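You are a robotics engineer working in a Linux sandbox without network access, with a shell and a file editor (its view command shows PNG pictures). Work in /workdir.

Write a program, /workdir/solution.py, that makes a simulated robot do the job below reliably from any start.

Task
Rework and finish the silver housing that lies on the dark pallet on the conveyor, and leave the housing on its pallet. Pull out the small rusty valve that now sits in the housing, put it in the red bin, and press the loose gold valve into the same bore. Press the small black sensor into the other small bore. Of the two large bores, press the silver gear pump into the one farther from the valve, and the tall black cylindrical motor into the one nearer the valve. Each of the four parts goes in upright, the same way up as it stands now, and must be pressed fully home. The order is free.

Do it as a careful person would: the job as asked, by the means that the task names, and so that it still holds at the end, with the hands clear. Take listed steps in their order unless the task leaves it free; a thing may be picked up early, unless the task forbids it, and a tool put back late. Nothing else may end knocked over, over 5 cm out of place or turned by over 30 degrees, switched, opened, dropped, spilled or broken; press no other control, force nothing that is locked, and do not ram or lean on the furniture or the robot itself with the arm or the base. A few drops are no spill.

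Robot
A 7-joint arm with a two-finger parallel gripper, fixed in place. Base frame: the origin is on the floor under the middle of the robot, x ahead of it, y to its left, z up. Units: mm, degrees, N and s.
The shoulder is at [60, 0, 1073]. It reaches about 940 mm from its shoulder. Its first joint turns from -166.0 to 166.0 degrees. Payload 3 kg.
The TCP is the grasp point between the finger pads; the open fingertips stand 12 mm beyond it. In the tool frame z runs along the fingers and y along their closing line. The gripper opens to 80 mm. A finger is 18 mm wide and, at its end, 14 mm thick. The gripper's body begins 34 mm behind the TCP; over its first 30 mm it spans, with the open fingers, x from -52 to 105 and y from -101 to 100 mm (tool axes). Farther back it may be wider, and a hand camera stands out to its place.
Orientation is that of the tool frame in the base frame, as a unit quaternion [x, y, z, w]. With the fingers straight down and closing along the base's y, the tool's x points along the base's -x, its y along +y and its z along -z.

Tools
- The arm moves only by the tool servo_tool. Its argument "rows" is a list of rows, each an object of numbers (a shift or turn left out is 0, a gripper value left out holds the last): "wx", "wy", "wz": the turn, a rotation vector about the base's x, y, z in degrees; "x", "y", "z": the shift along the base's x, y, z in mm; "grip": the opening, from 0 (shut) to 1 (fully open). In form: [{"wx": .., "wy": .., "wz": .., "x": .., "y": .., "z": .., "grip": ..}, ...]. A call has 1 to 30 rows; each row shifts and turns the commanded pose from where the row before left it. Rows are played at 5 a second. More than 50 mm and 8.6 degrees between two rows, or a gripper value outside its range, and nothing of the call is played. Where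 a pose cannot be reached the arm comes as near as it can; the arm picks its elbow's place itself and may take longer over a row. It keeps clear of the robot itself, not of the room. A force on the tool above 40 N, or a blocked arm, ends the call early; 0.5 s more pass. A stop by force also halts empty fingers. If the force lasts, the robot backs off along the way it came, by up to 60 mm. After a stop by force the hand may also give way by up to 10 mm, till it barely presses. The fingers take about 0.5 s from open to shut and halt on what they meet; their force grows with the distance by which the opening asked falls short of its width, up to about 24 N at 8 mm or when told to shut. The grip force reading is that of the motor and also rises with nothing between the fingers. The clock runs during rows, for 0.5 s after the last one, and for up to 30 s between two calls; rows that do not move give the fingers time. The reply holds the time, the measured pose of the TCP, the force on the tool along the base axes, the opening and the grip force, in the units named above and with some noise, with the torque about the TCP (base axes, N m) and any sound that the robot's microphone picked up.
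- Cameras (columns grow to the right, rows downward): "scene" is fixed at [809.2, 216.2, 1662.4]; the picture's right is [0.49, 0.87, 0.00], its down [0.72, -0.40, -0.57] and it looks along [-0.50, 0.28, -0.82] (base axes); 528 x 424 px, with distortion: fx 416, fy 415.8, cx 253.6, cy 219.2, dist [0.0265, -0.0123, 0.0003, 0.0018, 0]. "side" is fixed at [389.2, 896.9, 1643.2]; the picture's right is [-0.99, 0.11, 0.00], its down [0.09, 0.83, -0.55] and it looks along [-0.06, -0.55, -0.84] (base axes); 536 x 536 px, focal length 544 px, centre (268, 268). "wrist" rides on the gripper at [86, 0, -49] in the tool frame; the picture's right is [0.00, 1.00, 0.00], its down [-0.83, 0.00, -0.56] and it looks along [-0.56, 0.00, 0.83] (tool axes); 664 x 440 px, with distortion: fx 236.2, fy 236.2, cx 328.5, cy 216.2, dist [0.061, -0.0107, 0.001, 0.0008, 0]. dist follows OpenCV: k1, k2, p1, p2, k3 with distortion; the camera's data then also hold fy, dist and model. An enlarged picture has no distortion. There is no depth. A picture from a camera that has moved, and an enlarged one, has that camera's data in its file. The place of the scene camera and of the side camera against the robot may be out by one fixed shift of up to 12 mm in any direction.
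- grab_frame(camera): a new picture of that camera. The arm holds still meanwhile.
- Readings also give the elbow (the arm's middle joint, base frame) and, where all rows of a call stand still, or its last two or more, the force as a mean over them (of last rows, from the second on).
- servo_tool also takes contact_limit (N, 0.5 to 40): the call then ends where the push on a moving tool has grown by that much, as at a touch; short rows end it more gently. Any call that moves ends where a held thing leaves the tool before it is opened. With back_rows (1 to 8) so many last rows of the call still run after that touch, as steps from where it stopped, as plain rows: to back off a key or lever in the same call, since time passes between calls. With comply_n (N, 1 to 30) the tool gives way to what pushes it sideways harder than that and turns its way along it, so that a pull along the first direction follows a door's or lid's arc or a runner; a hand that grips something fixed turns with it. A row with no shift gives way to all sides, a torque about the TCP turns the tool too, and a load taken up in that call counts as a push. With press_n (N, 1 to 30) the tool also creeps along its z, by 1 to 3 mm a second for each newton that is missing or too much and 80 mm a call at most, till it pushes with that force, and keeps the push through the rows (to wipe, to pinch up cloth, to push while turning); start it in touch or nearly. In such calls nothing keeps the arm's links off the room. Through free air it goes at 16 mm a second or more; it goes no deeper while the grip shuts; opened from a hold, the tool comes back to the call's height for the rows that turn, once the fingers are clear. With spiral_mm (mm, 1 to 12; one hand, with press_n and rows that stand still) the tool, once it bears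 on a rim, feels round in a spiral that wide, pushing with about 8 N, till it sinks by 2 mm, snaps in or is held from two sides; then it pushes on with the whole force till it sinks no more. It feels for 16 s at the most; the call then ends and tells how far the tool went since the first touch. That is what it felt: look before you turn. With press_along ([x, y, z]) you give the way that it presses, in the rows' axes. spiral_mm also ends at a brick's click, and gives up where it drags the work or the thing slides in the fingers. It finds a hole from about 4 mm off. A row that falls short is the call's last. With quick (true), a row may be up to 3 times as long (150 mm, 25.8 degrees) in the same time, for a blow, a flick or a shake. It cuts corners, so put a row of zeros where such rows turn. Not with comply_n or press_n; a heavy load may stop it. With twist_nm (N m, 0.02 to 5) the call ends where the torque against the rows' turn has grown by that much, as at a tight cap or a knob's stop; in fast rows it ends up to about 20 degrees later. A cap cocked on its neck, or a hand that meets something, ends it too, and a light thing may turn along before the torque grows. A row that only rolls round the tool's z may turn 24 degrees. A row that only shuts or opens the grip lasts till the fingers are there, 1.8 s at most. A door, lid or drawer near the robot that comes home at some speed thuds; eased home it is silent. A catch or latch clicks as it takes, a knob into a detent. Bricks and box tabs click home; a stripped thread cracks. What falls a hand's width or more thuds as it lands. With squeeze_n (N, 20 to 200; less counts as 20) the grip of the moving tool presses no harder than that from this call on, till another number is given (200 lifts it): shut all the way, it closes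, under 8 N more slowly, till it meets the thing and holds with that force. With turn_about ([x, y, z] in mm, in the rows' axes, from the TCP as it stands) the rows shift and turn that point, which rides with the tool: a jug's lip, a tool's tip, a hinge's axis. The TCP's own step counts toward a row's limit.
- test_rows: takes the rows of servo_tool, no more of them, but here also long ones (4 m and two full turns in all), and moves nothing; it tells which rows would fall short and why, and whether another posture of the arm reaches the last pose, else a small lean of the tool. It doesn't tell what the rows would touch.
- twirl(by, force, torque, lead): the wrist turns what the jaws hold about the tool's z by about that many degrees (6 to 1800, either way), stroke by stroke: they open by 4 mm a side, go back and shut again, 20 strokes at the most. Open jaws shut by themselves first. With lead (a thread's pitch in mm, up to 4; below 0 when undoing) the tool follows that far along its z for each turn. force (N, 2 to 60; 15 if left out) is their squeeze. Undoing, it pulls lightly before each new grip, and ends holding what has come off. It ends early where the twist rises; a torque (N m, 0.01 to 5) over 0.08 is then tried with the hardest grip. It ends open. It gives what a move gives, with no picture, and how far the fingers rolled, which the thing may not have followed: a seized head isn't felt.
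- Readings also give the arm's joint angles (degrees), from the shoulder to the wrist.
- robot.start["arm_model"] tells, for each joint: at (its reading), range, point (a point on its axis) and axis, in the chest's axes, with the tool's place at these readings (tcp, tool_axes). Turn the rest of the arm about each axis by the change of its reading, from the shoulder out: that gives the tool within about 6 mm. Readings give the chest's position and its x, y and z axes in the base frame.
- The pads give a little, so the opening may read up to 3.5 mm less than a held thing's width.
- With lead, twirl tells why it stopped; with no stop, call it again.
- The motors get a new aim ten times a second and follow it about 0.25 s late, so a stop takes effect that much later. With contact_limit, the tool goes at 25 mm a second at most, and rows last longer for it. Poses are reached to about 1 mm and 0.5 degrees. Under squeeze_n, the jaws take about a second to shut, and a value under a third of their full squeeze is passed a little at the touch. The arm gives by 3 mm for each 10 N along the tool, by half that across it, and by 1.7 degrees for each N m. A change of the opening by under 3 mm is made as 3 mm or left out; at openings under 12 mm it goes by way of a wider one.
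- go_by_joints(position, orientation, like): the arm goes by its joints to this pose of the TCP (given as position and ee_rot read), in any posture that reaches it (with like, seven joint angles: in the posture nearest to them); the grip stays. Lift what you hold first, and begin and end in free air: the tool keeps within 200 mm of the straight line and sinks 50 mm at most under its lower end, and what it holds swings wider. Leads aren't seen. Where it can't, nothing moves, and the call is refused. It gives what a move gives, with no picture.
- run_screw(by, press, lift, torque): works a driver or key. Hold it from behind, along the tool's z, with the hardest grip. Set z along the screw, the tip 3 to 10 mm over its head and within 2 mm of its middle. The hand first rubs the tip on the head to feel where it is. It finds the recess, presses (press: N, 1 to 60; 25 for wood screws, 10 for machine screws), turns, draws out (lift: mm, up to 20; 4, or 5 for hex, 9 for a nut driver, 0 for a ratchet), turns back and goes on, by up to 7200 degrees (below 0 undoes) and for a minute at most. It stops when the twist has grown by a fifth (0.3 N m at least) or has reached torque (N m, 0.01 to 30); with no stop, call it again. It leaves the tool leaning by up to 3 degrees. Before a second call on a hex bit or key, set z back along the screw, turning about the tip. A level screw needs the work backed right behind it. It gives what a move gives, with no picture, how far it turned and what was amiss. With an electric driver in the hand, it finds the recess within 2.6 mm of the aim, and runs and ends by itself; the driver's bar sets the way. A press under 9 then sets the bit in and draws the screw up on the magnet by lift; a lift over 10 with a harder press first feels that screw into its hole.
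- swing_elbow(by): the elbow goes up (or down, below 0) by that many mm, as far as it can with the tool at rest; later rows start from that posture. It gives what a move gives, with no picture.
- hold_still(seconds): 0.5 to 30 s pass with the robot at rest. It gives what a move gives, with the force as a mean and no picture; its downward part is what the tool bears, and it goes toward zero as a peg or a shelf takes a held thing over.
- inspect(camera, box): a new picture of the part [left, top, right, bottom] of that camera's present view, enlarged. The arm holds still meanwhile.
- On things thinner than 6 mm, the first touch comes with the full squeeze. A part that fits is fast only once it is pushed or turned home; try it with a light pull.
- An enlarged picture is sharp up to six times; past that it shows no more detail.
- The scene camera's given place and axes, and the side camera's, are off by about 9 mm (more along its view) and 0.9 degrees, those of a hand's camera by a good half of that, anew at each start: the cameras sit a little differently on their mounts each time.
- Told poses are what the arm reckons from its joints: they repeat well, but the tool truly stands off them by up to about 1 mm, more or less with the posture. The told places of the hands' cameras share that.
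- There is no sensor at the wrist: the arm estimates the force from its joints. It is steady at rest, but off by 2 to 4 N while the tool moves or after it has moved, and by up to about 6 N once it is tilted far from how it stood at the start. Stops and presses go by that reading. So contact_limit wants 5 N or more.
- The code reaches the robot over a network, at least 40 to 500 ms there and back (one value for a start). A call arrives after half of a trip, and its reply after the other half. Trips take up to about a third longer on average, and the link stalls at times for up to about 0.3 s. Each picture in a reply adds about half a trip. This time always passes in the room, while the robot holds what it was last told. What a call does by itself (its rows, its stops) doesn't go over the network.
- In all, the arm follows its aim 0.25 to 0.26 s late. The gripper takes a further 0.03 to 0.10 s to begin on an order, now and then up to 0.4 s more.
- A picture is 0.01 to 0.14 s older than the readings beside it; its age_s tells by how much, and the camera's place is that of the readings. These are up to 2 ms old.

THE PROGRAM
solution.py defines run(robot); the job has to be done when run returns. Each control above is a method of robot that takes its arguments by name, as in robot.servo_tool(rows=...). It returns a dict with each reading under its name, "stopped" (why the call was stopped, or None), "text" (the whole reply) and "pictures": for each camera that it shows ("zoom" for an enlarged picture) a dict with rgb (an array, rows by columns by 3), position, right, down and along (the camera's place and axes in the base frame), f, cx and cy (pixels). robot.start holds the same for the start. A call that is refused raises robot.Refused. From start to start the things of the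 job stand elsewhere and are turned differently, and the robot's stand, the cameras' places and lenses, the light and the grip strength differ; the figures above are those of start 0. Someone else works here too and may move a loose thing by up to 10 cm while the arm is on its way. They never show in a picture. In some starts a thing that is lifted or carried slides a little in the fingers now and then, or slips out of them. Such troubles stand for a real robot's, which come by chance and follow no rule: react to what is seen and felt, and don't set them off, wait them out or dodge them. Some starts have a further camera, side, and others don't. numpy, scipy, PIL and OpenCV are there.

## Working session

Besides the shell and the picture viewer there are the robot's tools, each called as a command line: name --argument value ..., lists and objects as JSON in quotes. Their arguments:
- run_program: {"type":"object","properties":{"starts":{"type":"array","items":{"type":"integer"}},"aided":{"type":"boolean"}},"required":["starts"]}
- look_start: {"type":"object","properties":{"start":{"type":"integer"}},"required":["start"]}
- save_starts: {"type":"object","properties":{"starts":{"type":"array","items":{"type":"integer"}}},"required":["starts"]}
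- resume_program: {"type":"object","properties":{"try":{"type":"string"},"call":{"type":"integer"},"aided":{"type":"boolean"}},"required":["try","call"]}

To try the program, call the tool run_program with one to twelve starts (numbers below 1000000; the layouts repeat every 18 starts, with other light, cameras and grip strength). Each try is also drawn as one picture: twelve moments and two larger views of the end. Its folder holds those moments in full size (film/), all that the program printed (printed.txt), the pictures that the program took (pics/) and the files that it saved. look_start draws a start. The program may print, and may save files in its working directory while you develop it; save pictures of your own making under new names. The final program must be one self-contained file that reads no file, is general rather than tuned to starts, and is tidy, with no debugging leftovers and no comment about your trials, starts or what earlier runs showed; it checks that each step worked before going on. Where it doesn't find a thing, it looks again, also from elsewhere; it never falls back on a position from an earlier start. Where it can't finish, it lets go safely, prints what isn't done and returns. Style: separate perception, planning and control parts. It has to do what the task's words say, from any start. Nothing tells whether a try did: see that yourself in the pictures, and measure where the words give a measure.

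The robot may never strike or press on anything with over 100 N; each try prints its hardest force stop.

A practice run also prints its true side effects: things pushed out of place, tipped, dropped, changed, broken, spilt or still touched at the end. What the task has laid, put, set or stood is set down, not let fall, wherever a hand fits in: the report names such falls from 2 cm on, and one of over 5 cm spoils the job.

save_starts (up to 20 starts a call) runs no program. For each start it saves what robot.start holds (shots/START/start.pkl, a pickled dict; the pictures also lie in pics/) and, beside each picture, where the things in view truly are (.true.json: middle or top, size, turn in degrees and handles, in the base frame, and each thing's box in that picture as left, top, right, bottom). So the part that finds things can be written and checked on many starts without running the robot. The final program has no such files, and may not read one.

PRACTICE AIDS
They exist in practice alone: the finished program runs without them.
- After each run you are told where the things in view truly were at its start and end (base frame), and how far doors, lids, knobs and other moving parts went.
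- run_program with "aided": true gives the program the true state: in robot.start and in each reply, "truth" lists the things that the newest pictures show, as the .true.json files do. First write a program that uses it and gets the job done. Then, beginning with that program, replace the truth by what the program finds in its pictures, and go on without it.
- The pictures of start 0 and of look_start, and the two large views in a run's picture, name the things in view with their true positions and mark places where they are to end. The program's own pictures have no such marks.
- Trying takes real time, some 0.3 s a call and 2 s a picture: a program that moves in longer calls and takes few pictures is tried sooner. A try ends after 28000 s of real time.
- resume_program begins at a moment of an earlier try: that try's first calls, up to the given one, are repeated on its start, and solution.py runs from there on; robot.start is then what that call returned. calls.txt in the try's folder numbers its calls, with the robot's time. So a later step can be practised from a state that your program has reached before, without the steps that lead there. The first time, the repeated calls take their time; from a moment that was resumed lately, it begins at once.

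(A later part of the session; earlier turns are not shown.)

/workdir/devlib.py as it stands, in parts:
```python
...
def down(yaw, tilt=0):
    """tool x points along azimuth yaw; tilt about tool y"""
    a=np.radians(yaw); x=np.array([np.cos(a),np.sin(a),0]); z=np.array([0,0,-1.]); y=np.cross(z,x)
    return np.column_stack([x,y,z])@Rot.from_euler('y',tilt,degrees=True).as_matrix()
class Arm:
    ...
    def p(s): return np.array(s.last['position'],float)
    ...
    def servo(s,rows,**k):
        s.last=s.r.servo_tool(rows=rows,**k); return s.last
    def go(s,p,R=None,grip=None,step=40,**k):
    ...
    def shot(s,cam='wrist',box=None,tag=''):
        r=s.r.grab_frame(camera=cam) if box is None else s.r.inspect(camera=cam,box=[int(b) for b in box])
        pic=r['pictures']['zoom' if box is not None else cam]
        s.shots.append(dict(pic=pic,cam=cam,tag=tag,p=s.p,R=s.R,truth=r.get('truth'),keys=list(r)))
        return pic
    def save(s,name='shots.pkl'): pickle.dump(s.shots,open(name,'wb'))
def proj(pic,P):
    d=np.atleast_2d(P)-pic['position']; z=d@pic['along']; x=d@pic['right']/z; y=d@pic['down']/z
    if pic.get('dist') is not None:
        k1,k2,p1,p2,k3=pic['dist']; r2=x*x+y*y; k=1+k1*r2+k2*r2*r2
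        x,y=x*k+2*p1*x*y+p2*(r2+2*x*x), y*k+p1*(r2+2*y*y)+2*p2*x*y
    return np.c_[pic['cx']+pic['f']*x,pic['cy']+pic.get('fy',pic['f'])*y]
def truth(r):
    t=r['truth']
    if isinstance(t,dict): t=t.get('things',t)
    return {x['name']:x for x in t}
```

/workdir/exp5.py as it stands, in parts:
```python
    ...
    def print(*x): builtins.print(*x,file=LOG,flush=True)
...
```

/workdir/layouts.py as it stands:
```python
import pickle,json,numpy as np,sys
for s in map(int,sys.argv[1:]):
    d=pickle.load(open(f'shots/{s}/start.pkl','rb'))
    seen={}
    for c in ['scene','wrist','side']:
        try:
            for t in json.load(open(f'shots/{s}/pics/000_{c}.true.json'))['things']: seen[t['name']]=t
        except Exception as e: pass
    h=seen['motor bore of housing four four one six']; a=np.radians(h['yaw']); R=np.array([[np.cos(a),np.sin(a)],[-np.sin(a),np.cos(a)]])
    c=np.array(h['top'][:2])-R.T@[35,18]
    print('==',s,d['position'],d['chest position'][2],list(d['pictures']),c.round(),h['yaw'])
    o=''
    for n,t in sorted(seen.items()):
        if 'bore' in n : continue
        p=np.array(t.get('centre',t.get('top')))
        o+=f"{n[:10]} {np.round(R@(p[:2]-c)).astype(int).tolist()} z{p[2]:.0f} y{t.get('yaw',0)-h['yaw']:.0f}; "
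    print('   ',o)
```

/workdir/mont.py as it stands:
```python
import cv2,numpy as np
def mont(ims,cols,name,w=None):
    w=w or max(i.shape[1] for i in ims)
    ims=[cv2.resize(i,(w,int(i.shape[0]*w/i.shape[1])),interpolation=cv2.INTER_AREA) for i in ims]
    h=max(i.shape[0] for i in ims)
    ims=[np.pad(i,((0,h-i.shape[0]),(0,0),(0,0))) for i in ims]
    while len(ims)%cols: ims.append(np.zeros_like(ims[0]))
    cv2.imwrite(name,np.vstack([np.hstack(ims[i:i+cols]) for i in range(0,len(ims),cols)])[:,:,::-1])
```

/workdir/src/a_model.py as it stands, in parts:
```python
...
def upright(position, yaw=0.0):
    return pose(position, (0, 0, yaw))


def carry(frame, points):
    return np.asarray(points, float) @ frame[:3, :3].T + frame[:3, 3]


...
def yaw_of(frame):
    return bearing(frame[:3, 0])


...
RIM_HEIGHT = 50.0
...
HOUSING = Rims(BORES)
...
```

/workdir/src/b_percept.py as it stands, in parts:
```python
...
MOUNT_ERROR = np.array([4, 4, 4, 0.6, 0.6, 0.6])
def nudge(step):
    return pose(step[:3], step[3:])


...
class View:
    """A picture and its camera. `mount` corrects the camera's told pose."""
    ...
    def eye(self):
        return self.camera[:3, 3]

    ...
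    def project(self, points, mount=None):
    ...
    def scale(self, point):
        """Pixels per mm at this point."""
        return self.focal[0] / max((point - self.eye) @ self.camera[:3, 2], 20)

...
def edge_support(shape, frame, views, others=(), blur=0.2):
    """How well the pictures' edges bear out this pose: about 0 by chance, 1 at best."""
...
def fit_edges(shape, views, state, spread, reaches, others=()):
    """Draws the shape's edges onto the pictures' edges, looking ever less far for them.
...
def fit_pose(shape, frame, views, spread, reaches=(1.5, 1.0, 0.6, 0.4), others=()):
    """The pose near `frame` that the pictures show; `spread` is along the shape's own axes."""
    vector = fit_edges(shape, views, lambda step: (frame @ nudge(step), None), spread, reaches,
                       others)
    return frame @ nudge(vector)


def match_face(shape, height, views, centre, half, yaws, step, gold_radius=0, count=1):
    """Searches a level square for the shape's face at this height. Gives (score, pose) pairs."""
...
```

```bash
cd /workdir && python t_model.py && python - <<'E'
import pickle
S=pickle.load(open('runs/003_start1/shots.pkl','rb'))
for i,s in enumerate(S): print(i,s['tag'][:14],s['p'].round(),s['pic']['rgb'].shape,round(s['pic']['f']))
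print(S[0]['truth'])
E
```

```text
gear pump [-79.81 -94.05   0.  ] -45.13501926238014 [np.float64(0.38), np.float64(0.39), np.float64(0.45), np.float64(0.34), np.float64(0.31), np.float64(0.17), np.float64(0.33)] 0.3240532875061035
  free [-79.52 -93.88  -0.11]
sensor [  16.41 -113.64   -0.  ] 116.18256844690343 [np.float64(0.27), np.float64(0.37), np.float64(0.29), np.float64(0.34), np.float64(0.43), np.float64(0.49), np.float64(0.46)] 0.23133039474487305
  free [  16.59 -114.06    0.09]
gold valve [80.21 94.22  0.  ] -45.38991166452596 [np.float64(0.69), np.float64(0.72), np.float64(0.82), np.float64(0.77), np.float64(0.88), np.float64(0.74), np.float64(0.63)] 0.21444463729858398
  free [80.27 94.21  0.31]
motor [-79.39  95.65   0.  ] -43.66071784428237 [np.float64(0.36), np.float64(0.32), np.float64(0.41), np.float64(0.29), np.float64(0.25), np.float64(0.28), np.float64(0.3)] 0.21918368339538574
  free [-79.13  95.6    0.14]
0 full [ 357.  642. 1081.] (440, 664, 3) 236
1 valve-fitted h [ 357.  642. 1081.] (441, 664, 3) 763
2 gear pump [ 357.  642. 1081.] (441, 664, 3) 942
3 pump motor [ 357.  642. 1081.] (441, 664, 3) 785
4 clutch sensor [ 357.  642. 1081.] (441, 664, 3) 1712
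5 non-return val [ 357.  642. 1081.] (441, 664, 3) 2174
6 rusty valve wi [ 357.  642. 1081.] (441, 664, 3) 1532
7 full [ 357.  646. 1082.] (440, 664, 3) 236
8 valve-fitted h [ 357.  646. 1082.] (441, 664, 3) 769
9 gear pump [ 357.  646. 1082.] (441, 664, 3) 797
10 pump motor [ 357.  646. 1082.] (441, 664, 3) 620
11 clutch sensor [ 357.  646. 1082.] (441, 664, 3) 1592
12 non-return val [ 357.  646. 1082.] (441, 664, 3) 2132
13 rusty valve wi [ 357.  646. 1082.] (441, 664, 3) 1895
14 full [ 371.  656. 1060.] (440, 664, 3) 236
15 valve-fitted h [ 371.  656. 1060.] (441, 664, 3) 753
16 gear pump [ 371.  656. 1060.] (441, 664, 3) 957
17 pump motor [ 371.  656. 1060.] (441, 664, 3) 608
18 clutch sensor [ 371.  656. 1060.] (441, 664, 3) 1405
19 non-return val [ 371.  656. 1060.] (441, 664, 3) 2085
20 rusty valve wi [ 371.  656. 1060.] (441, 664, 3) 1683
21 full [ 363.  642. 1081.] (440, 664, 3) 236
22 valve-fitted h [ 363.  642. 1081.] (441, 664, 3) 764
23 gear pump [ 363.  642. 1081.] (441, 664, 3) 1090
24 pump motor [ 363.  642. 1081.] (441, 664, 3) 755
25 clutch sensor [ 363.  642. 1081.] (441, 664, 3) 1468
26 non-return val [ 363.  642. 1081.] (441, 664, 3) 1504
27 rusty valve wi [ 363.  642. 1081.] (441, 664, 3) 1469
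28 full [ 363.  646. 1081.] (440, 664, 3) 236
29 valve-fitted h [ 363.  646. 1081.] (441, 664, 3) 764
30 gear pump [ 363.  646. 1081.] (441, 664, 3) 1126
31 pump motor [ 363.  646. 1081.] (441, 664, 3) 716
32 clutch sensor [ 363.  646. 1081.] (441, 664, 3) 1900
33 non-return val [ 363.  646. 1081.] (441, 664, 3) 1461
34 rusty valve wi [ 363.  646. 1081.] (441, 664, 3) 1800
35 full [ 341.  664. 1049.] (440, 664, 3) 236
36 valve-fitted h [ 341.  664. 1049.] (441, 664, 3) 732
37 gear pump [ 341.  664. 1049.] (441, 664, 3) 931
38 pump motor [ 341.  664. 1049.] (441, 664, 3) 624
39 clutch sensor [ 341.  664. 1049.] (441, 664, 3) 1461
40 non-return val [ 341.  664. 1049.] (441, 664, 3) 1656
41 rusty valve wi [ 341.  664. 1049.] (441, 664, 3) 1527
42 full [ 350.  670. 1054.] (440, 664, 3) 236
43 valve-fitted h [ 350.  670. 1054.] (441, 664, 3) 732
44 gear pump [ 350.  670. 1054.] (441, 664, 3) 900
45 pump motor [ 350.  670. 1054.] (441, 664, 3) 673
46 clutch sensor [ 350.  670. 1054.] (441, 664, 3) 1375
47 non-return val [ 350.  670. 1054.] (441, 664, 3) 1700
48 rusty valve wi [ 350.  670. 1054.] (441, 664, 3) 1481
49 full [ 230.  558. 1063.] (440, 664, 3) 236
50 full [229. 556. 961.] (440, 664, 3) 236
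51 gear pump [229. 556. 961.] (441, 664, 3) 632
52 clutch sensor [229. 556. 961.] (441, 664, 3) 893
53 rusty valve wi [229. 556. 961.] (441, 664, 3) 1614
54 valve-fitted h [229. 556. 961.] (441, 664, 3) 799
55 full [ 232.  557. 1063.] (440, 664, 3) 236
56 full [ 488.  552. 1063.] (440, 664, 3) 236
57 full [508. 558. 948.] (440, 664, 3) 236
58 non-return val [508. 558. 948.] (441, 664, 3) 1431
59 pump motor [508. 558. 948.] (441, 664, 3) 1002
60 rusty valve wi [508. 558. 948.] (441, 664, 3) 1323
61 clutch sensor [508. 558. 948.] (441, 664, 3) 1303
62 gear pump [508. 558. 948.] (441, 664, 3) 1183
[{'name': 'rusty valve with a torn seal', 'centre': [377.0, 579.0, 919.0], 'size': [23.0, 20.0, 43.0], 'yaw': -45.0, 'tilt': 0, 'foot_top_z': [898.0, 941.0]}, {'name': 'red reject bin', 'centre': [615.0, 388.0, 849.0], 'size': [110.0, 170.0, 78.0], 'yaw': -133.0, 'tilt': 0, 'foot_top_z': [810.0, 888.0]}, {'name': 'non-return valve', 'centre': [484.0, 654.0, 897.0], 'size': [23.0, 20.0, 43.0], 'yaw': -45.0, 'tilt': 0, 'foot_top_z': [876.0, 919.0]}, {'name': 'valve bore of housing four four one six', 'top': [377.0, 579.0, 898.0], 'size': [18.0, 18.0], 'yaw': -45.0}, {'name': 'clutch sensor', 'centre': [292.0, 551.0, 902.0], 'size': [22.0, 20.0, 53.0], 'yaw': 119.0, 'tilt': 0, 'foot_top_z': [876.0, 929.0]}, {'name': 'sensor bore of housing four four one six', 'top': [335.0, 618.0, 898.0], 'size': [18.0, 18.0], 'yaw': -45.0}, {'name': 'gear pump', 'centre': [237.0, 633.0, 917.0], 'size': [60.0, 57.0, 82.0], 'yaw': -45.0, 'tilt': 0, 'foot_top_z': [876.0, 958.0]}, {'name': 'pump bore of housing four four one six', 'top': [332.0, 679.0, 898.0], 'size': [42.0, 42.0], 'yaw': -45.0}, {'name': 'pump motor', 'centre': [372.0, 769.0, 939.0], 'size': [60.0, 64.0, 127.0], 'yaw': -45.0, 'tilt': 0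, 'foot_top_z': [876.0, 1003.0]}, {'name': 'motor bore of housing four four one six', 'top': [398.0, 632.0, 898.0], 'size': [36.0, 36.0], 'yaw': -45.0}, {'name': 'valve-fitted housing', 'centre': [360.0, 644.0, 901.0], 'size': [170.0, 110.0, 50.0], 'yaw': -45.0, 'tilt': 0, 'foot_top_z': [876.0, 926.0]}, {'name': 'workpiece pallet', 'centre': [360.0, 644.0, 874.0], 'size': [240.0, 250.0, 28.0], 'yaw': -45.0, 'tilt': 0, 'foot_top_z': [860.0, 888.0]}, {'name': 'grease cartridge', 'centre': [332.0, 1040.0, 965.0], 'size': [50.0, 50.0, 130.0], 'yaw': -45.0, 'tilt': 0, 'foot_top_z': [900.0, 1030.0]}, {'name': 'hanging air screwdriver four', 'centre': [674.0, 514.0, 1352.0], 'handles': [[674.0, 514.0, 1295.0]], 'moves': 'slides', 'axis': [0.0, 0.0, -1.0], 'now': -0.0, 'shut_open': [0.0, 200.0]}]
```

View /workdir/view/a.png

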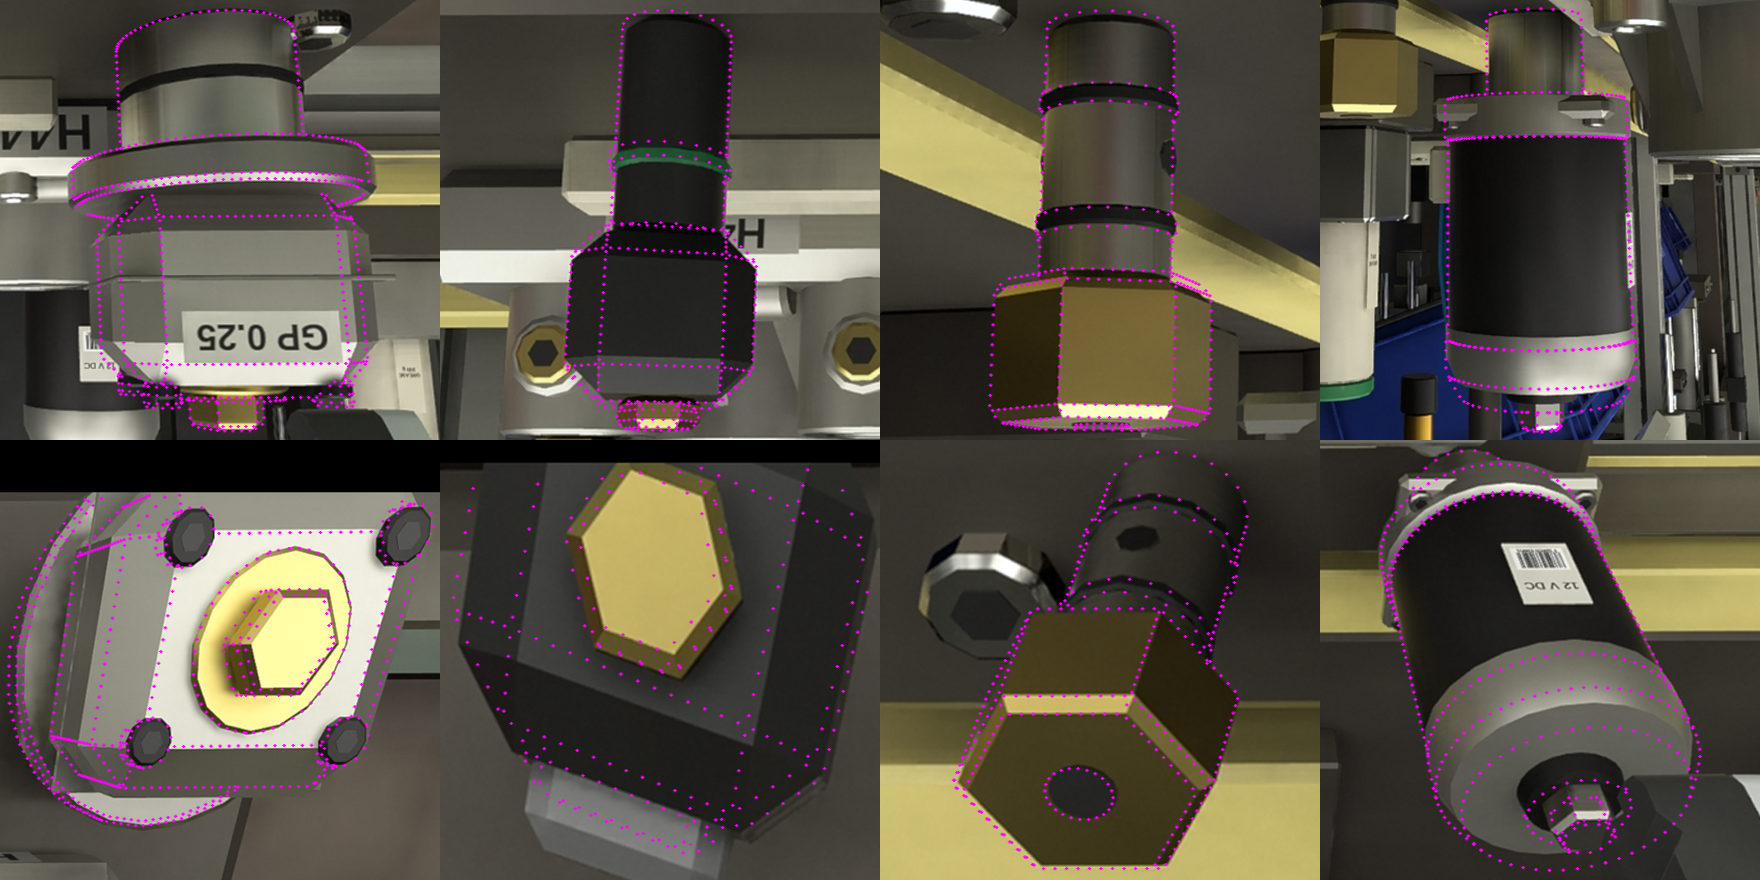

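```bash
cd /workdir && cat exp6.py | head -60; cat cal.py | head -60; cat shots/1/pics/000_wrist.true.json | head -c 1500; python - <<'E'
import pickle
d=pickle.load(open('/workdir/shots/1/start.pkl','rb'))
print(d.keys()); print(d['arm_model']); print(d['text'])
print({k:v for k,v in d['pictures']['wrist'].items() if k!='rgb'})
E
```

```text
def run(robot):
    a=Arm(robot)
    T=truth(robot.start)
    ex=np.array([1,-1,0])/2**.5; ey=np.array([1,1,0])/2**.5
    H=np.array(T['motor bore of housing four four one six']['top'])-35*ex-18*ey; H[2]=0
    W=lambda x,y,z: H+x*ex+y*ey+[0,0,z]
    a.go(W(200,-50,1100),down(225),grip=0)
    out=[]
    for y in [-170,-160,-150,-140,-130,-120,-110,-100,-90,-80,-70,-40,0,40,70,80,90,100,110,120,130,140,150,160,175]:
        a.go(W(235,y,915),down(225)); a.go(W(235,y,915),down(225)); a.go(W(235,y,812),contact_limit=8)
        out.append(f'{y}:{a.p[2]-12:.0f}'); a.go(np.r_[a.p[:2],915])
    print(*out)
    a.go(W(235,0,1080),down(225),grip=1)
    for x,az in [(235,225),(235,315),(100,225),(-50,225),(-150,225)]:
        a.go(W(x,-30,1100),down(az)); a.go(W(x,-30,1100),down(az)); a.shot()
    a.save()
from dv import *
B={'pump':(-45,5,21,30),'motor':(35,18,18,27),'sensor':(0,-36,9,14)}
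def model(p,B=B):
    a=np.radians(p[3]); R=np.array([[np.cos(a),-np.sin(a),0],[np.sin(a),np.cos(a),0],[0,0,1]])
    Ps,Ts=zip(*[circle((x,y,0),r) for x,y,r1,r2 in B.values() for r in (r1,r2)])
    return np.vstack(Ps)@R.T+p[:3],np.vstack(Ts)@R.T
def coarse(v,p):
    P,T=model(p); im=v.plane(p[:3],np.array([1.,0,0]),np.array([0,1.,0]),500,500,.5).astype(np.float32)
    g=cv2.GaussianBlur(im.mean(2),(0,0),1); gx=cv2.Sobel(g,cv2.CV_32F,1,0); gy=cv2.Sobel(g,cv2.CV_32F,0,1); m=gx*gx+gy*gy+30**2
    c=(gx*gx-gy*gy)/m; s=2*gx*gy/m; sc=np.zeros((61,61))
    for q,t in zip(P,T):
        i,j=np.round((q[:2]-p[:2])/.5+249.5).astype(int); sc+=-(t[0]**2-t[1]**2)*c[j-30:j+31,i-30:i+31]-2*t[0]*t[1]*s[j-30:j+31,i-30:i+31]
    j,i=np.unravel_index(sc.argmax(),sc.shape); return p+[(i-30)*.5,(j-30)*.5,0,0]
def calib(V,p0,fixz=True):
    obs=[]
    for v in V:
        P,T=model(coarse(v,p0)); obs.append(v.edges(P,T,1.5))
    x=np.r_[p0,np.zeros(6)]
    def res(x):
        P,T=model(x[:4]); r=[(((v.proj(P,x[4:])-q)*n).sum(1)/px)[ok] for v,(q,n,ok,px) in zip(V,obs)]
        return np.concatenate(r+[[(x[2]-926)*(10 if fixz else 0)]])
    for rng in [1.2,.8,.8]:
        o=least_squares(res,x,loss='soft_l1',f_scale=.15); x=o.x
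        for v in V: v.mount=x[4:]
        P,T=model(x[:4]); obs=[v.edges(P,T,rng) for v in V]
    return x,np.median(abs(o.fun)),obs
if __name__=='__main__':
    np.set_printoptions(precision=2,suppress=True)
    S=pickle.load(open('runs/003_start1/shots.pkl','rb'))
    V=[View(s['pic']) for s in S[:49] if s['tag'].startswith('valve-f')]
    for sub in [[0,1,3,4],[0,1,3],[0,4],[0,1,2,3,4,5,6]]:
      for fz in [False,True]:
        for v in V: v.mount=np.zeros(6)
        x,e,obs=calib([V[i] for i in sub],np.array([360,644,926,-45.]),fz); print(sub,x,e)
    for v,(q,n,ok,px) in zip(V,obs):
        o=least_squares(lambda d:(((v.proj(model(x[:4]+np.r_[d,0,0])[0])-q)*n).sum(1)/px)[ok],[0,0],loss='soft_l1',f_scale=.1); print(o.x,np.median(abs(o.fun)))
    def r2(g):
        P,T=model(x[:4],dict(enumerate(g.reshape(3,4)))); return np.concatenate([(((v.proj(P)-q)*n).sum(1)/px)[ok] for v,(q,n,ok,px) in zip(V,obs)])
    print(least_squares(r2,np.array(list(B.values()),float).ravel(),loss='soft_l1',f_scale=.1).x.reshape(3,4))
    np.save('view/cal1.npy',x)
{"time_s": 0.0, "things": [{"name": "rusty valve with a torn seal", "centre": [377.0, 579.0, 919.0], "size": [23.0, 20.0, 43.0], "yaw": -45.0, "tilt": 0, "foot_top_z": [898.0, 941.0], "box": [454, 174, 476, 193]}, {"name": "red reject bin", "centre": [615.0, 388.0, 849.0], "size": [110.0, 170.0, 78.0], "yaw": -133.0, "tilt": 0, "foot_top_z": [810.0, 888.0], "box": [278, 216, 371, 306]}, {"name": "non-return valve", "centre": [484.0, 654.0, 897.0], "size": [23.0, 20.0, 43.0], "yaw": -45.0, "tilt": 0, "foot_top_z": [876.0, 919.0], "box": [469, 219, 494, 243]}, {"name": "valve bore of housing four four one six", "top": [377.0, 579.0, 898.0], "size": [18.0, 18.0], "yaw": -45.0}, {"name": "clutch sensor", "centre": [292.0, 551.0, 902.0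], "size": [22.0, 20.0, 53.0], "yaw": 119.0, "tilt": 0, "foot_top_z": [876.0, 929.0], "box": [440, 98, 472, 124]}, {"name": "sensor bore of housing four four one six", "top": [335.0, 618.0, 898.0], "size": [18.0, 18.0], "yaw": -45.0}, {"name": "gear pump", "centre": [237.0, 633.0, 917.0], "size": [60.0, 57.0, 82.0], "yaw": -45.0, "tilt": 0, "foot_top_z": [876.0, 958.0], "box": [513, 2, 624, 91]}, {"name": "pump bore of housing four four one six", "top": [332.0, 679.0, 898.0], "size": [42.0, 42.0], "yaw": -45.0}, {"name": "pump motor", "centre": [372.0, 769.0, 939.0], "size": [60.0, 64.0, 127.0], "yaw": -45.0, "tilt": 0, "foot_top_z": [876.0, 1003.0], "box": [570, 140, 681, 221]}, {"name": "motor bore of housing four four one six", "top": [398.0, 632.dict_keys(['stopped', 'text', 'time_s', 'position', 'ee_rot', 'wrist_force', 'ft_torque', 'width', 'grasp_force', 'joint angles', 'elbow', 'chest position', 'chest axes', 'pictures', 'arm_model'])
{'at': [55.68, -15.04, 1.29, 120.73, 0.32, 74.34, 56.79], 'range': [[-164.0, 164.0], [-99.0, 99.0], [-164.0, 164.0], [6.0, 174.0], [-164.0, 164.0], [-33.0, 179.0], [-209.0, 119.0]], 'point': [[60.0, 0.0, 0.0], [60.0, 0.0, 0.0], [13.8, -67.7, 305.2], [57.1, -0.9, 326.6], [271.2, 327.5, 302.2], [271.2, 327.5, 302.2], [319.3, 401.1, 195.1]], 'axis': [[0.0, 0.0, 1.0], [-0.8259, 0.5638, 0.0], [-0.1463, -0.2144, 0.9657], [-0.838, 0.5457, -0.0058], [0.5267, 0.8059, -0.2703], [-0.8371, 0.547, -0.0004], [0.0001, -0.0006, -1.0]], 'slides': [False, False, False, False, False, False, False], 'tcp': [319.3, 401.0, 95.1], 'tool_axes': [[-1.0, -0.0009, 0.0], [-0.0009, 1.0, -0.0006], [0.0001, -0.0006, -1.0]]}
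time_s: 0.0
position: [319.3, 401.2, 1167.9]
ee_rot: [-0.001, 1.0, 0.0, 0.0]
wrist_force: [0.0, 0.0, 0.0]
ft_torque: [0.0, 0.0, 0.0]
width: 80.0
grasp_force: 0.2
joint angles: [55.7, -15.0, 1.3, 120.7, 0.3, 74.3, 56.8]
elbow: [57.1, -1.0, 1400.0]
chest position: [-0.0, -0.1, 1073.1]
chest axes: [[1.0, 0.0004, 0.0], [-0.0004, 1.0, 0.0], [0.0, 0.0, 1.0]]
{'position': array([ 232.8,  400.8, 1217.4]), 'right': array([-0.0018,  1.    , -0.0016]), 'down': array([0.8268, 0.0024, 0.5626]), 'along': array([ 5.626e-01, -3.000e-04, -8.268e-01]), 'f': 236.2, 'cx': 328.5, 'cy': 216.2, 'fy': 236.2, 'dist': array([ 0.061 , -0.0107,  0.001 ,  0.0008,  0.    ]), 'model': 'radial', 'age_s': 0.04}
```

```bash
cd /workdir && cat > exp7.py <<'E'
def run(robot):
    a=Arm(robot)
    T=truth(robot.start)
    ex=np.array([1,-1,0])/2**.5; ey=np.array([1,1,0])/2**.5
    H=np.array(T['motor bore of housing four four one six']['top'])-35*ex-18*ey; H[2]=0
    W=lambda x,y,z: H+x*ex+y*ey+[0,0,z]
    full=a.shot(); off=a.R.T@(full['position']-a.p); Rc=a.R.T@np.c_[full['right'],full['down'],full['along']]
    def zoom(P,tag):
        pic=dict(full); pic['position']=a.p+a.R@off; pic['right'],pic['down'],pic['along']=(a.R@Rc).T
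        q=proj(pic,P); lo=q.min(0); hi=q.max(0); c=(lo+hi)/2; h=np.maximum((hi-lo)/2,[55,37])
        box=np.clip(np.r_[c-h,c+h],0,[664,440,664,440])
        if box[2]-box[0]>30 and box[3]-box[1]>30: a.shot('wrist',box,tag)
    def cube(c,r,z0,z1): return np.array([[c[0]+i*r,c[1]+j*r,z] for i in (-1,1) for j in (-1,1) for z in (z0,z1)])
    print(robot.test_rows(rows=[{'x':10},{'x':900},{'x':-900},{'wz':170},{'wz':170}]))
    print(robot.test_rows(rows=[{'x':10},{'z':-50}]))
    az=[180.]
    def view(target,A,dist,slant,tilt):
        cam=target+dist*np.array([np.sin(np.radians(slant))*np.cos(np.radians(A)),np.sin(np.radians(slant))*np.sin(np.radians(A)),np.cos(np.radians(slant))])
        R=down(A,tilt); p=cam-R@off; p[2]=max(p[2],1045)
        a.go(np.r_[a.p[:2],max(a.p[2],1090)])
        while abs(A-az[0])>100:
            az[0]+=np.sign(A-az[0])*90; a.go(a.p,down(az[0]))
        az[0]=A; a.go(np.r_[p[:2],max(p[2],1090)],R); a.go(p,R); a.servo([{}]*2)
    for A,dist,slant,tilt in [(225,270,22,0),(225,240,40,-20),(225,230,10,20),(165,220,25,0),(270,220,35,0),(315,220,25,0),(360,220,25,0),(405,220,15,0)]:
        view(W(0,0,926),A,dist,slant,tilt)
        zoom(cube(H,70,926,926),'housing'); zoom(cube(H,110,876,940),'pallet')
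        for n,r in [('gear pump',30),('pump motor',32),('clutch sensor',17),('non-return valve',14),('rusty valve with a torn seal',14)]:
            zoom(cube(T[n]['centre'],r,T[n]['foot_top_z'][0]-3,T[n]['foot_top_z'][1]+5),n)
    b=np.array(T['red reject bin']['centre'])
    a.go(W(100,-40,1060),down(315)); az[0]=315
    for A in (315,225):
        a.go(np.r_[b[:2],1030]-(30*ey),down(A)); a.servo([{}]*2); a.shot(tag='binfull'); zoom(cube(b,90,810,888),'bin')
    a.save()
E
cat devlib.py exp7.py > solution.py; python layouts.py 0 2 6 9
```

```text
== 0 [79.1, 462.9, 1182.5] 1073.0 ['scene', 'wrist', 'side'] [361. 573.] -45.0
    clutch sen [-7, 89] z902 y112; gear pump [-80, -95] z917 y0; non-return [80, 94] z897 y0; pump motor [-80, 97] z939 y0; red reject [292, 18] z849 y-103; rusty valv [58, -34] z919 y0; valve-fitt [0, 0] z901 y0; workpiece  [0, 0] z874 y0; 
== 2 [407.7, 355.8, 1183.4] 1072.8 ['scene', 'wrist', 'side'] [396. 537.] -45.0
    clutch sen [12, 113] z902 y214; gear pump [-80, -94] z917 y0; hanging ai [314, 130] z1352 y45; non-return [80, 96] z897 y0; pump motor [-80, 98] z939 y0; red reject [405, 0] z849 y106; rusty valv [58, -34] z919 y0; valve-fitt [0, 0] z901 y0; workpiece  [0, 0] z874 y0; 
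== 6 [236.4, 493.9, 1109.6] 1072.9 ['scene', 'wrist', 'side'] [290. 573.] -45.0
    clutch sen [24, 112] z902 y169; gear pump [-80, -95] z917 y0; non-return [80, 95] z897 y0; pump motor [-80, 97] z939 y0; red reject [232, 5] z849 y177; rusty valv [58, -34] z919 y0; valve-fitt [0, 0] z901 y0; workpiece  [0, 0] z874 y0; 
== 9 [58.5, 531.7, 1132.4] 1072.8 ['scene', 'wrist', 'side'] [290. 502.] -45.0
    clutch sen [34, -97] z902 y-89; gear pump [-80, -95] z917 y0; non-return [80, 96] z897 y0; pump motor [-80, 97] z939 y0; red reject [337, 27] z849 y-100; rusty valv [58, -34] z919 y0; valve-fitt [0, 0] z901 y0; workpiece  [0, 0] z874 y0; 
```

run_program --starts '[2,6]' --aided true

```text
start 2: the program ran to its end; ended at 66 s after 98 calls; force stops 0; side effects: none; picture: runs/009_start2/film.png
truly, at the start (base frame, mm): rusty valve with a torn seal middle [413.0, 472.0, 919.0], turned -45.0 degrees; red reject bin middle [682.0, 251.0, 849.0], turned 61.0 degrees; non-return valve middle [520.0, 548.0, 897.0], turned -45.0 degrees; valve bore of housing four four one six top [413.0, 472.0, 898.0], turned -45.0 degrees; clutch sensor middle [484.0, 608.0, 902.0], turned 169.0 degrees; sensor bore of housing four four one six top [371.0, 512.0, 898.0], turned -45.0 degrees; gear pump middle [272.0, 527.0, 917.0], turned -45.0 degrees; pump bore of housing four four one six top [368.0, 573.0, 898.0], turned -45.0 degrees; pump motor middle [408.0, 663.0, 939.0], turned -45.0 degrees; motor bore of housing four four one six top [433.0, 525.0, 898.0], turned -45.0 degrees; valve-fitted housing middle [396.0, 537.0, 901.0], turned -45.0 degrees; hanging air screwdriver four middle [710.0, 407.0, 1352.0], slid to -0.0 (shut 0.0, open 200.0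); workpiece pallet middle [396.0, 537.0, 874.0], turned -45.0 degrees
truly, at the end (base frame, mm): rusty valve with a torn seal middle [413.0, 472.0, 919.0], turned -45.0 degrees; red reject bin middle [682.0, 251.0, 849.0], turned 61.0 degrees; non-return valve middle [520.0, 548.0, 897.0], turned -45.0 degrees; valve bore of housing four four one six top [413.0, 472.0, 898.0], turned -45.0 degrees; clutch sensor middle [484.0, 608.0, 902.0], turned 169.0 degrees; sensor bore of housing four four one six top [371.0, 512.0, 898.0], turned -45.0 degrees; gear pump middle [272.0, 527.0, 917.0], turned -45.0 degrees; pump bore of housing four four one six top [368.0, 573.0, 898.0], turned -45.0 degrees; pump motor middle [408.0, 663.0, 939.0], turned -45.0 degrees; motor bore of housing four four one six top [433.0, 525.0, 898.0], turned -45.0 degrees; raw casting middle [915.0, 420.0, 1018.0], turned -45.0 degrees; hanging air screwdriver four middle [710.0, 407.0, 1352.0], slid to -0.0 (shut 0.0, open 200.0); parts crate middle [956.0, 461.0, 1127.0], turned -45.0 degrees; valve-fitted housing middle [396.0, 537.0, 901.0], turned -45.0 degrees; workpiece pallet middle [396.0, 537.0, 874.0], turned -45.0 degrees
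truly, parts that move: hanging air screwdriver four slides from 0 (shut) to 200 (open) mm: -0 at the start, -0 to -0 on the way, -0 at the end
: [36.0, 36.0], 'yaw': -45.0}, {'name': 'valve-fitted housing', 'centre': [396.0, 537.0, 901.0], 'size': [170.0, 110.0, 50.0], 'yaw': -45.0, 'tilt': 0, 'foot_top_z': [876.0, 926.0]}, {'name': 'hanging air screwdriver four', 'centre': [710.0, 407.0, 1352.0], 'handles': [[710.0, 407.0, 1295.0]], 'moves': 'slides', 'axis': [0.0, 0.0, -1.0], 'now': -0.0, 'shut_open': [0.0, 200.0]}, {'name': 'workpiece pallet', 'centre': [396.0, 537.0, 874.0], 'size': [240.0, 250.0, 28.0], 'yaw': -45.0, 'tilt': 0, 'foot_top_z': [860.0, 888.0]}], 'pictures': {}}
{'stopped': None, 'text': 'every row is in reach', 'every row is in reach': '', 'truth': [{'name': 'rusty valve with a torn seal', 'centre': [413.0, 472.0, 919.0], 'size': [23.0, 20.0, 43.0], 'yaw': -45.0, 'tilt': 0, 'foot_top_z': [898.0, 941.0]}, {'name': 'red reject bin', 'centre': [682.0, 251.0, 849.0], 'size': [110.0, 170.0, 78.0], 'yaw': 61.0, 'tilt': 0, 'foot_top_z': [810.0, 888.0]}, {'name': 'non-return valve', 'centre': [520.0, 548.0, 897.0], 'size': [23.0, 20.0, 43.0], 'yaw': -45.0, 'tilt': 0, 'foot_top_z': [876.0, 919.0]}, {'name': 'valve bore of housing four four one six', 'top': [413.0, 472.0, 898.0], 'size': [18.0, 18.0], 'yaw': -45.0}, {'name': 'clutch sensor', 'centre': [484.0, 608.0, 902.0], 'size': [22.0, 20.0, 53.0], 'yaw': 169.0, 'tilt': 0, 'foot_top_z': [876.0, 929.0]}, {'name': 'sensor bore of housing four four one six', 'top': [371.0, 512.0, 898.0], 'size': [18.0, 18.0], 'yaw': -45.0}, {'name': 'gear pump', 'centre': [272.0, 527.0, 917.0], 'size': [60.0, 57.0, 82.0], 'yaw': -45.0, 'tilt': 0, 'foot_top_z': [876.0, 958.0]}, {'name': 'pump bore of housing four four one six',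 'top': [368.0, 573.0, 898.0], 'size': [42.0, 42.0], 'yaw': -45.0}, {'name': 'pump motor', 'centre': [408.0, 663.0, 939.0], 'size': [60.0, 64.0, 127.0], 'yaw': -45.0, 'tilt': 0, 'foot_top_z': [876.0, 1003.0]}, {'name': 'motor bore of housing four four one six', 'top': [433.0, 525.0, 898.0], 'size': [36.0, 36.0], 'yaw': -45.0}, {'name': 'valve-fitted housing', 'centre': [396.0, 537.0, 901.0], 'size': [170.0, 110.0, 50.0], 'yaw': -45.0, 'tilt': 0, 'foot_top_z': [876.0, 926.0]}, {'name': 'hanging air screwdriver four', 'centre': [710.0, 407.0, 1352.0], 'handles': [[710.0, 407.0, 1295.0]], 'moves': 'slides', 'axis': [0.0, 0.0, -1.0], 'now': -0.0, 'shut_open': [0.0, 200.0]}, {'name': 'workpiece pallet', 'centre': [396.0, 537.0, 874.0], 'size': [240.0, 250.0, 28.0], 'yaw': -45.0, 'tilt': 0, 'foot_top_z': [860.0, 888.0]}], 'pictures': {}}

start 6: the program ran to its end; ended at 105 s after 98 calls; force stops 0; side effects: none; picture: runs/009_start6/film.png
truly, at the start (base frame, mm): rusty valve with a torn seal middle [307.0, 508.0, 919.0], turned -45.0 degrees; red reject bin middle [457.0, 413.0, 849.0], turned 132.0 degrees; non-return valve middle [413.0, 584.0, 897.0], turned -45.0 degrees; valve bore of housing four four one six top [307.0, 508.0, 898.0], turned -45.0 degrees; clutch sensor middle [386.0, 635.0, 902.0], turned 124.0 degrees; sensor bore of housing four four one six top [264.0, 547.0, 898.0], turned -45.0 degrees; gear pump middle [166.0, 562.0, 917.0], turned -45.0 degrees; pump bore of housing four four one six top [261.0, 608.0, 898.0], turned -45.0 degrees; pump motor middle [302.0, 698.0, 939.0], turned -45.0 degrees; motor bore of housing four four one six top [327.0, 561.0, 898.0], turned -45.0 degrees; valve-fitted housing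 middle [290.0, 573.0, 901.0], turned -45.0 degrees; workpiece pallet middle [290.0, 573.0, 874.0], turned -45.0 degrees
truly, at the end (base frame, mm): rusty valve with a torn seal middle [307.0, 508.0, 919.0], turned -45.0 degrees; red reject bin middle [457.0, 413.0, 849.0], turned 132.0 degrees; non-return valve middle [413.0, 584.0, 897.0], turned -45.0 degrees; valve bore of housing four four one six top [307.0, 508.0, 898.0], turned -45.0 degrees; clutch sensor middle [386.0, 635.0, 902.0], turned 124.0 degrees; sensor bore of housing four four one six top [264.0, 547.0, 898.0], turned -45.0 degrees; gear pump middle [166.0, 562.0, 917.0], turned -45.0 degrees; pump bore of housing four four one six top [261.0, 608.0, 898.0], turned -45.0 degrees; pump motor middle [302.0, 698.0, 939.0], turned -45.0 degrees; motor bore of housing four four one six top [327.0, 561.0, 898.0], turned -45.0 degrees; valve-fitted housing middle [290.0, 573.0, 901.0], turned -45.0 degrees; workpiece pallet middle [290.0, 573.0, 874.0], turned -45.0 degrees; parts crate middle [850.0, 497.0, 1127.0], turned -45.0 degrees
5.0, 'tilt': 0, 'foot_top_z': [876.0, 958.0]}, {'name': 'pump bore of housing four four one six', 'top': [261.0, 608.0, 898.0], 'size': [42.0, 42.0], 'yaw': -45.0}, {'name': 'pump motor', 'centre': [302.0, 698.0, 939.0], 'size': [60.0, 64.0, 127.0], 'yaw': -45.0, 'tilt': 0, 'foot_top_z': [876.0, 1003.0]}, {'name': 'motor bore of housing four four one six', 'top': [327.0, 561.0, 898.0], 'size': [36.0, 36.0], 'yaw': -45.0}, {'name': 'valve-fitted housing', 'centre': [290.0, 573.0, 901.0], 'size': [170.0, 110.0, 50.0], 'yaw': -45.0, 'tilt': 0, 'foot_top_z': [876.0, 926.0]}, {'name': 'workpiece pallet', 'centre': [290.0, 573.0, 874.0], 'size': [240.0, 250.0, 28.0], 'yaw':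 -45.0, 'tilt': 0, 'foot_top_z': [860.0, 888.0]}], 'pictures': {}}
{'stopped': None, 'text': 'every row is in reach', 'every row is in reach': '', 'truth': [{'name': 'rusty valve with a torn seal', 'centre': [307.0, 508.0, 919.0], 'size': [23.0, 20.0, 43.0], 'yaw': -45.0, 'tilt': 0, 'foot_top_z': [898.0, 941.0]}, {'name': 'red reject bin', 'centre': [457.0, 413.0, 849.0], 'size': [110.0, 170.0, 78.0], 'yaw': 132.0, 'tilt': 0, 'foot_top_z': [810.0, 888.0]}, {'name': 'non-return valve', 'centre': [413.0, 584.0, 897.0], 'size': [23.0, 20.0, 43.0], 'yaw': -45.0, 'tilt': 0, 'foot_top_z': [876.0, 919.0]}, {'name': 'valve bore of housing four four one six', 'top': [307.0, 508.0, 898.0], 'size': [18.0, 18.0], 'yaw': -45.0}, {'name': 'clutch sensor', 'centre': [386.0, 635.0, 902.0], 'size': [22.0, 20.0, 53.0], 'yaw': 124.0, 'tilt': 0, 'foot_top_z': [876.0, 929.0]}, {'name': 'sensor bore of housing four four one six', 'top': [264.0, 547.0, 898.0], 'size': [18.0, 18.0], 'yaw': -45.0}, {'name': 'gear pump', 'centre': [166.0, 562.0, 917.0], 'size': [60.0, 57.0, 82.0], 'yaw': -45.0, 'tilt': 0, 'foot_top_z': [876.0, 958.0]}, {'name': 'pump bore of housing four four one six', 'top': [261.0, 608.0, 898.0], 'size': [42.0, 42.0], 'yaw': -45.0}, {'name': 'pump motor', 'centre': [302.0, 698.0, 939.0], 'size': [60.0, 64.0, 127.0], 'yaw': -45.0, 'tilt': 0, 'foot_top_z': [876.0, 1003.0]}, {'name': 'motor bore of housing four four one six', 'top': [327.0, 561.0, 898.0], 'size': [36.0, 36.0], 'yaw': -45.0}, {'name': 'valve-fitted housing', 'centre': [290.0, 573.0, 901.0], 'size': [170.0, 110.0, 50.0], 'yaw': -45.0, 'tilt': 0, 'foot_top_z': [876.0, 926.0]}, {'name': 'workpiece pallet', 'centre': [290.0, 573.0, 874.0], 'size': [240.0, 250.0, 28.0], 'yaw': -45.0, 'tilt': 0, 'foot_top_z': [860.0, 888.0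]}], 'pictures': {}}
```

```bash
cd /workdir && cut -c1-700 runs/009_start2/printed.txt | head -3; cat > t2.py <<'E'
from t_model import *
from scipy.optimize import least_squares
def calibrate(views,guess):
    seen=[]
    for v in views:
        s,f=match_face(HOUSING,RIM_HEIGHT,[v],guess[:3,3],105,[yaw_of(guess)+d for d in (-4,-2,0,2,4)],1.0)[0]
        f=fit_pose(HOUSING,f,[v],np.array([3,3,8,1,1,3]),(2.5,1.5,1,.6))
        seen.append(v.project(carry(f,HOUSING.points[::12])))
        print('  view',round(s,2),f[:3,3],edge_support(HOUSING,f,[v]).round(2))
    spread=np.r_[30,30,30,.01,.01,5,MOUNT_ERROR]
    state=lambda x:(guess@nudge(x[:6]),nudge(x[6:]))
    def miss(x):
        f,m=state(x)
        return np.r_[np.concatenate([((v.project(carry(f,HOUSING.points[::12]),m)-t)/v.scale(f[:3,3])).ravel() for v,t in zip(views,seen)]),x/spread]
    x=least_squares(miss,np.zeros(12),loss='soft_l1').x
    print(' coarse',state(x)[0][:3,3],x[6:])
    x=x+fit_edges(HOUSING,views,lambda d:state(x+d),spread,(1.2,.8,.5,.4))
    f,m=state(x)
    for v in views: v.mount=m
    print(' fine',f[:3,3],yaw_of(f),x[6:],[edge_support(HOUSING,f,[v]).round(2) for v in views])
    return f,m
if __name__=='__main__':
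  for st in (2,6):
    S=pickle.load(open(f'runs/009_start{st}/shots.pkl','rb'))
    T={x['name']:x for x in S[1]['truth']}
    c=np.array(T['valve-fitted housing']['centre']); print(c)
    V=[View(s['pic']) for s in S if s['tag']=='housing']
    for sub in ([0,1,2,3,5],[0,1,3,5],[0,1,5],range(8)):
        for v in V: v.mount=np.eye(4)
        t=time.time(); f,m=calibrate([V[i] for i in sub],upright([c[0]+3,c[1]-2,880],-44)); print(time.time()-t)
    pickle.dump((f,m),open(f'view/cal{st}.pkl','wb'))
    if st==2: mont([View(s['pic']).rgb for s in S if s['tag'] in('pallet','bin','binfull')],4,'view/a.png',480)
E
python t2.py | grep -v '  view'; python t2.py | head -8
```

```text
{'stopped': None, 'text': 'would fall short: row 2, 3, 5 (row 2: the arm is stretched; short by 616.0 mm and 0.0 degrees; another posture of the arm reaches the last pose)', 'would fall short': 'row 2, 3, 5 (row 2: the arm is stretched; short by 616.0 mm and 0.0 degrees; another posture of the arm reaches the last pose)', 'truth': [{'name': 'rusty valve with a torn seal', 'centre': [413.0, 472.0, 919.0], 'size': [23.0, 20.0, 43.0], 'yaw': -45.0, 'tilt': 0, 'foot_top_z': [898.0, 941.0]}, {'name': 'red reject bin', 'centre': [682.0, 251.0, 849.0], 'size': [110.0, 170.0, 78.0], 'yaw': 61.0, 'tilt': 0, 'foot_top_z': [810.0, 888.0]}, {'name': 'non-return valve', 'centre': [520.0, 548.0, 897.0], '
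{'stopped': None, 'text': 'every row is in reach', 'every row is in reach': '', 'truth': [{'name': 'rusty valve with a torn seal', 'centre': [413.0, 472.0, 919.0], 'size': [23.0, 20.0, 43.0], 'yaw': -45.0, 'tilt': 0, 'foot_top_z': [898.0, 941.0]}, {'name': 'red reject bin', 'centre': [682.0, 251.0, 849.0], 'size': [110.0, 170.0, 78.0], 'yaw': 61.0, 'tilt': 0, 'foot_top_z': [810.0, 888.0]}, {'name': 'non-return valve', 'centre': [520.0, 548.0, 897.0], 'size': [23.0, 20.0, 43.0], 'yaw': -45.0, 'tilt': 0, 'foot_top_z': [876.0, 919.0]}, {'name': 'valve bore of housing four four one six', 'top': [413.0, 472.0, 898.0], 'size': [18.0, 18.0], 'yaw': -45.0}, {'name': 'clutch sensor', 'centre': [484.0
[396. 537. 901.]
 coarse [395.9  537.28 877.05] [ 2.43  0.52  1.07  0.17 -0.02 -0.54]
 fine [395.94 537.25 877.  ] -44.62507525171938 [ 2.82  0.29  1.34  0.12 -0.12 -0.56] [np.float64(0.7), np.float64(0.75), np.float64(0.75), np.float64(0.73), np.float64(0.85)]
0.4950904846191406
 coarse [395.94 537.34 876.21] [ 2.48 -0.2   1.67  0.11 -0.07 -0.33]
 fine [395.99 537.35 875.98] -44.81315894658466 [ 2.85 -0.74  1.98  0.03 -0.16 -0.37] [np.float64(0.71), np.float64(0.77), np.float64(0.72), np.float64(0.84)]
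0.24767780303955078
 coarse [396.07 537.5  875.95] [ 1.71 -0.74  1.75 -0.01  0.04 -0.11]
 fine [396.  537.5 875.7] -44.79426859573421 [ 1.86 -1.09  1.58 -0.06  0.04 -0.2 ] [np.float64(0.72), np.float64(0.75), np.float64(0.85)]
0.17798328399658203
 coarse [395.98 537.13 877.01] [ 2.51  0.46  1.05  0.16 -0.12 -0.32]
 fine [395.99 537.08 876.89] -44.94606708297637 [ 2.94  0.28  1.18  0.13 -0.24 -0.28] [np.float64(0.7), np.float64(0.76), np.float64(0.73), np.float64(0.71), np.float64(0.75), np.float64(0.82), np.float64(0.87), np.float64(0.86)]
0.6117117404937744
[290. 573. 901.]
 coarse [289.56 573.72 878.42] [ 2.45  5.01 -7.47  1.77 -0.02 -0.8 ]
 fine [289.77 573.24 877.81] -44.57778128514697 [  2.28   0.68 -13.5    0.73  -0.09  -0.73] [np.float64(0.7), np.float64(0.75), np.float64(0.71), np.float64(0.68), np.float64(0.8)]
0.40561938285827637
 coarse [289.17 573.55 883.03] [  2.97   8.96 -11.06   2.03  -0.23  -0.25]
 fine [289.67 573.24 878.46] -44.84696105830763 [  2.47   1.44 -14.23   0.8   -0.19  -0.39] [np.float64(0.7), np.float64(0.74), np.float64(0.67), np.float64(0.82)]
0.23833274841308594
 coarse [291.44 573.82 877.35] [-0.08 -4.42 -8.69 -0.37  0.02  0.12]
 fine [290.02 573.54 877.28] -45.201681971046476 [  0.61  -3.67 -13.51  -0.19   0.1   -0.01] [np.float64(0.71), np.float64(0.74), np.float64(0.82)]
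0.18121981620788574
 coarse [289.43 573.12 878.09] [  3.24   1.87 -10.44   1.07  -0.3   -0.5 ]
 fine [289.63 573.34 878.12] -45.027252972055884 [  2.58  -0.27 -14.65   0.45  -0.21  -0.28] [np.float64(0.7), np.float64(0.74), np.float64(0.71), np.float64(0.67), np.float64(0.73), np.float64(0.8), np.float64(0.87), np.float64(0.87)]
0.5699572563171387
[396. 537. 901.]
  view 0.46 [397.05 535.79 877.57] 0.71
  view 0.4 [396.57 535.74 877.25] 0.76
  view 0.55 [397.39 536.   878.39] 0.75
  view 0.39 [394.99 535.89 878.52] 0.72
  view 0.58 [397.77 538.18 878.31] 0.85
 coarse [395.9  537.28 877.05] [ 2.43  0.52  1.07  0.17 -0.02 -0.54]
 fine [395.94 537.25 877.  ] -44.62507525171938 [ 2.82  0.29  1.34  0.12 -0.12 -0.56] [np.float64(0.7), np.float64(0.75), np.float64(0.75), np.float64(0.73), np.float64(0.85)]
```

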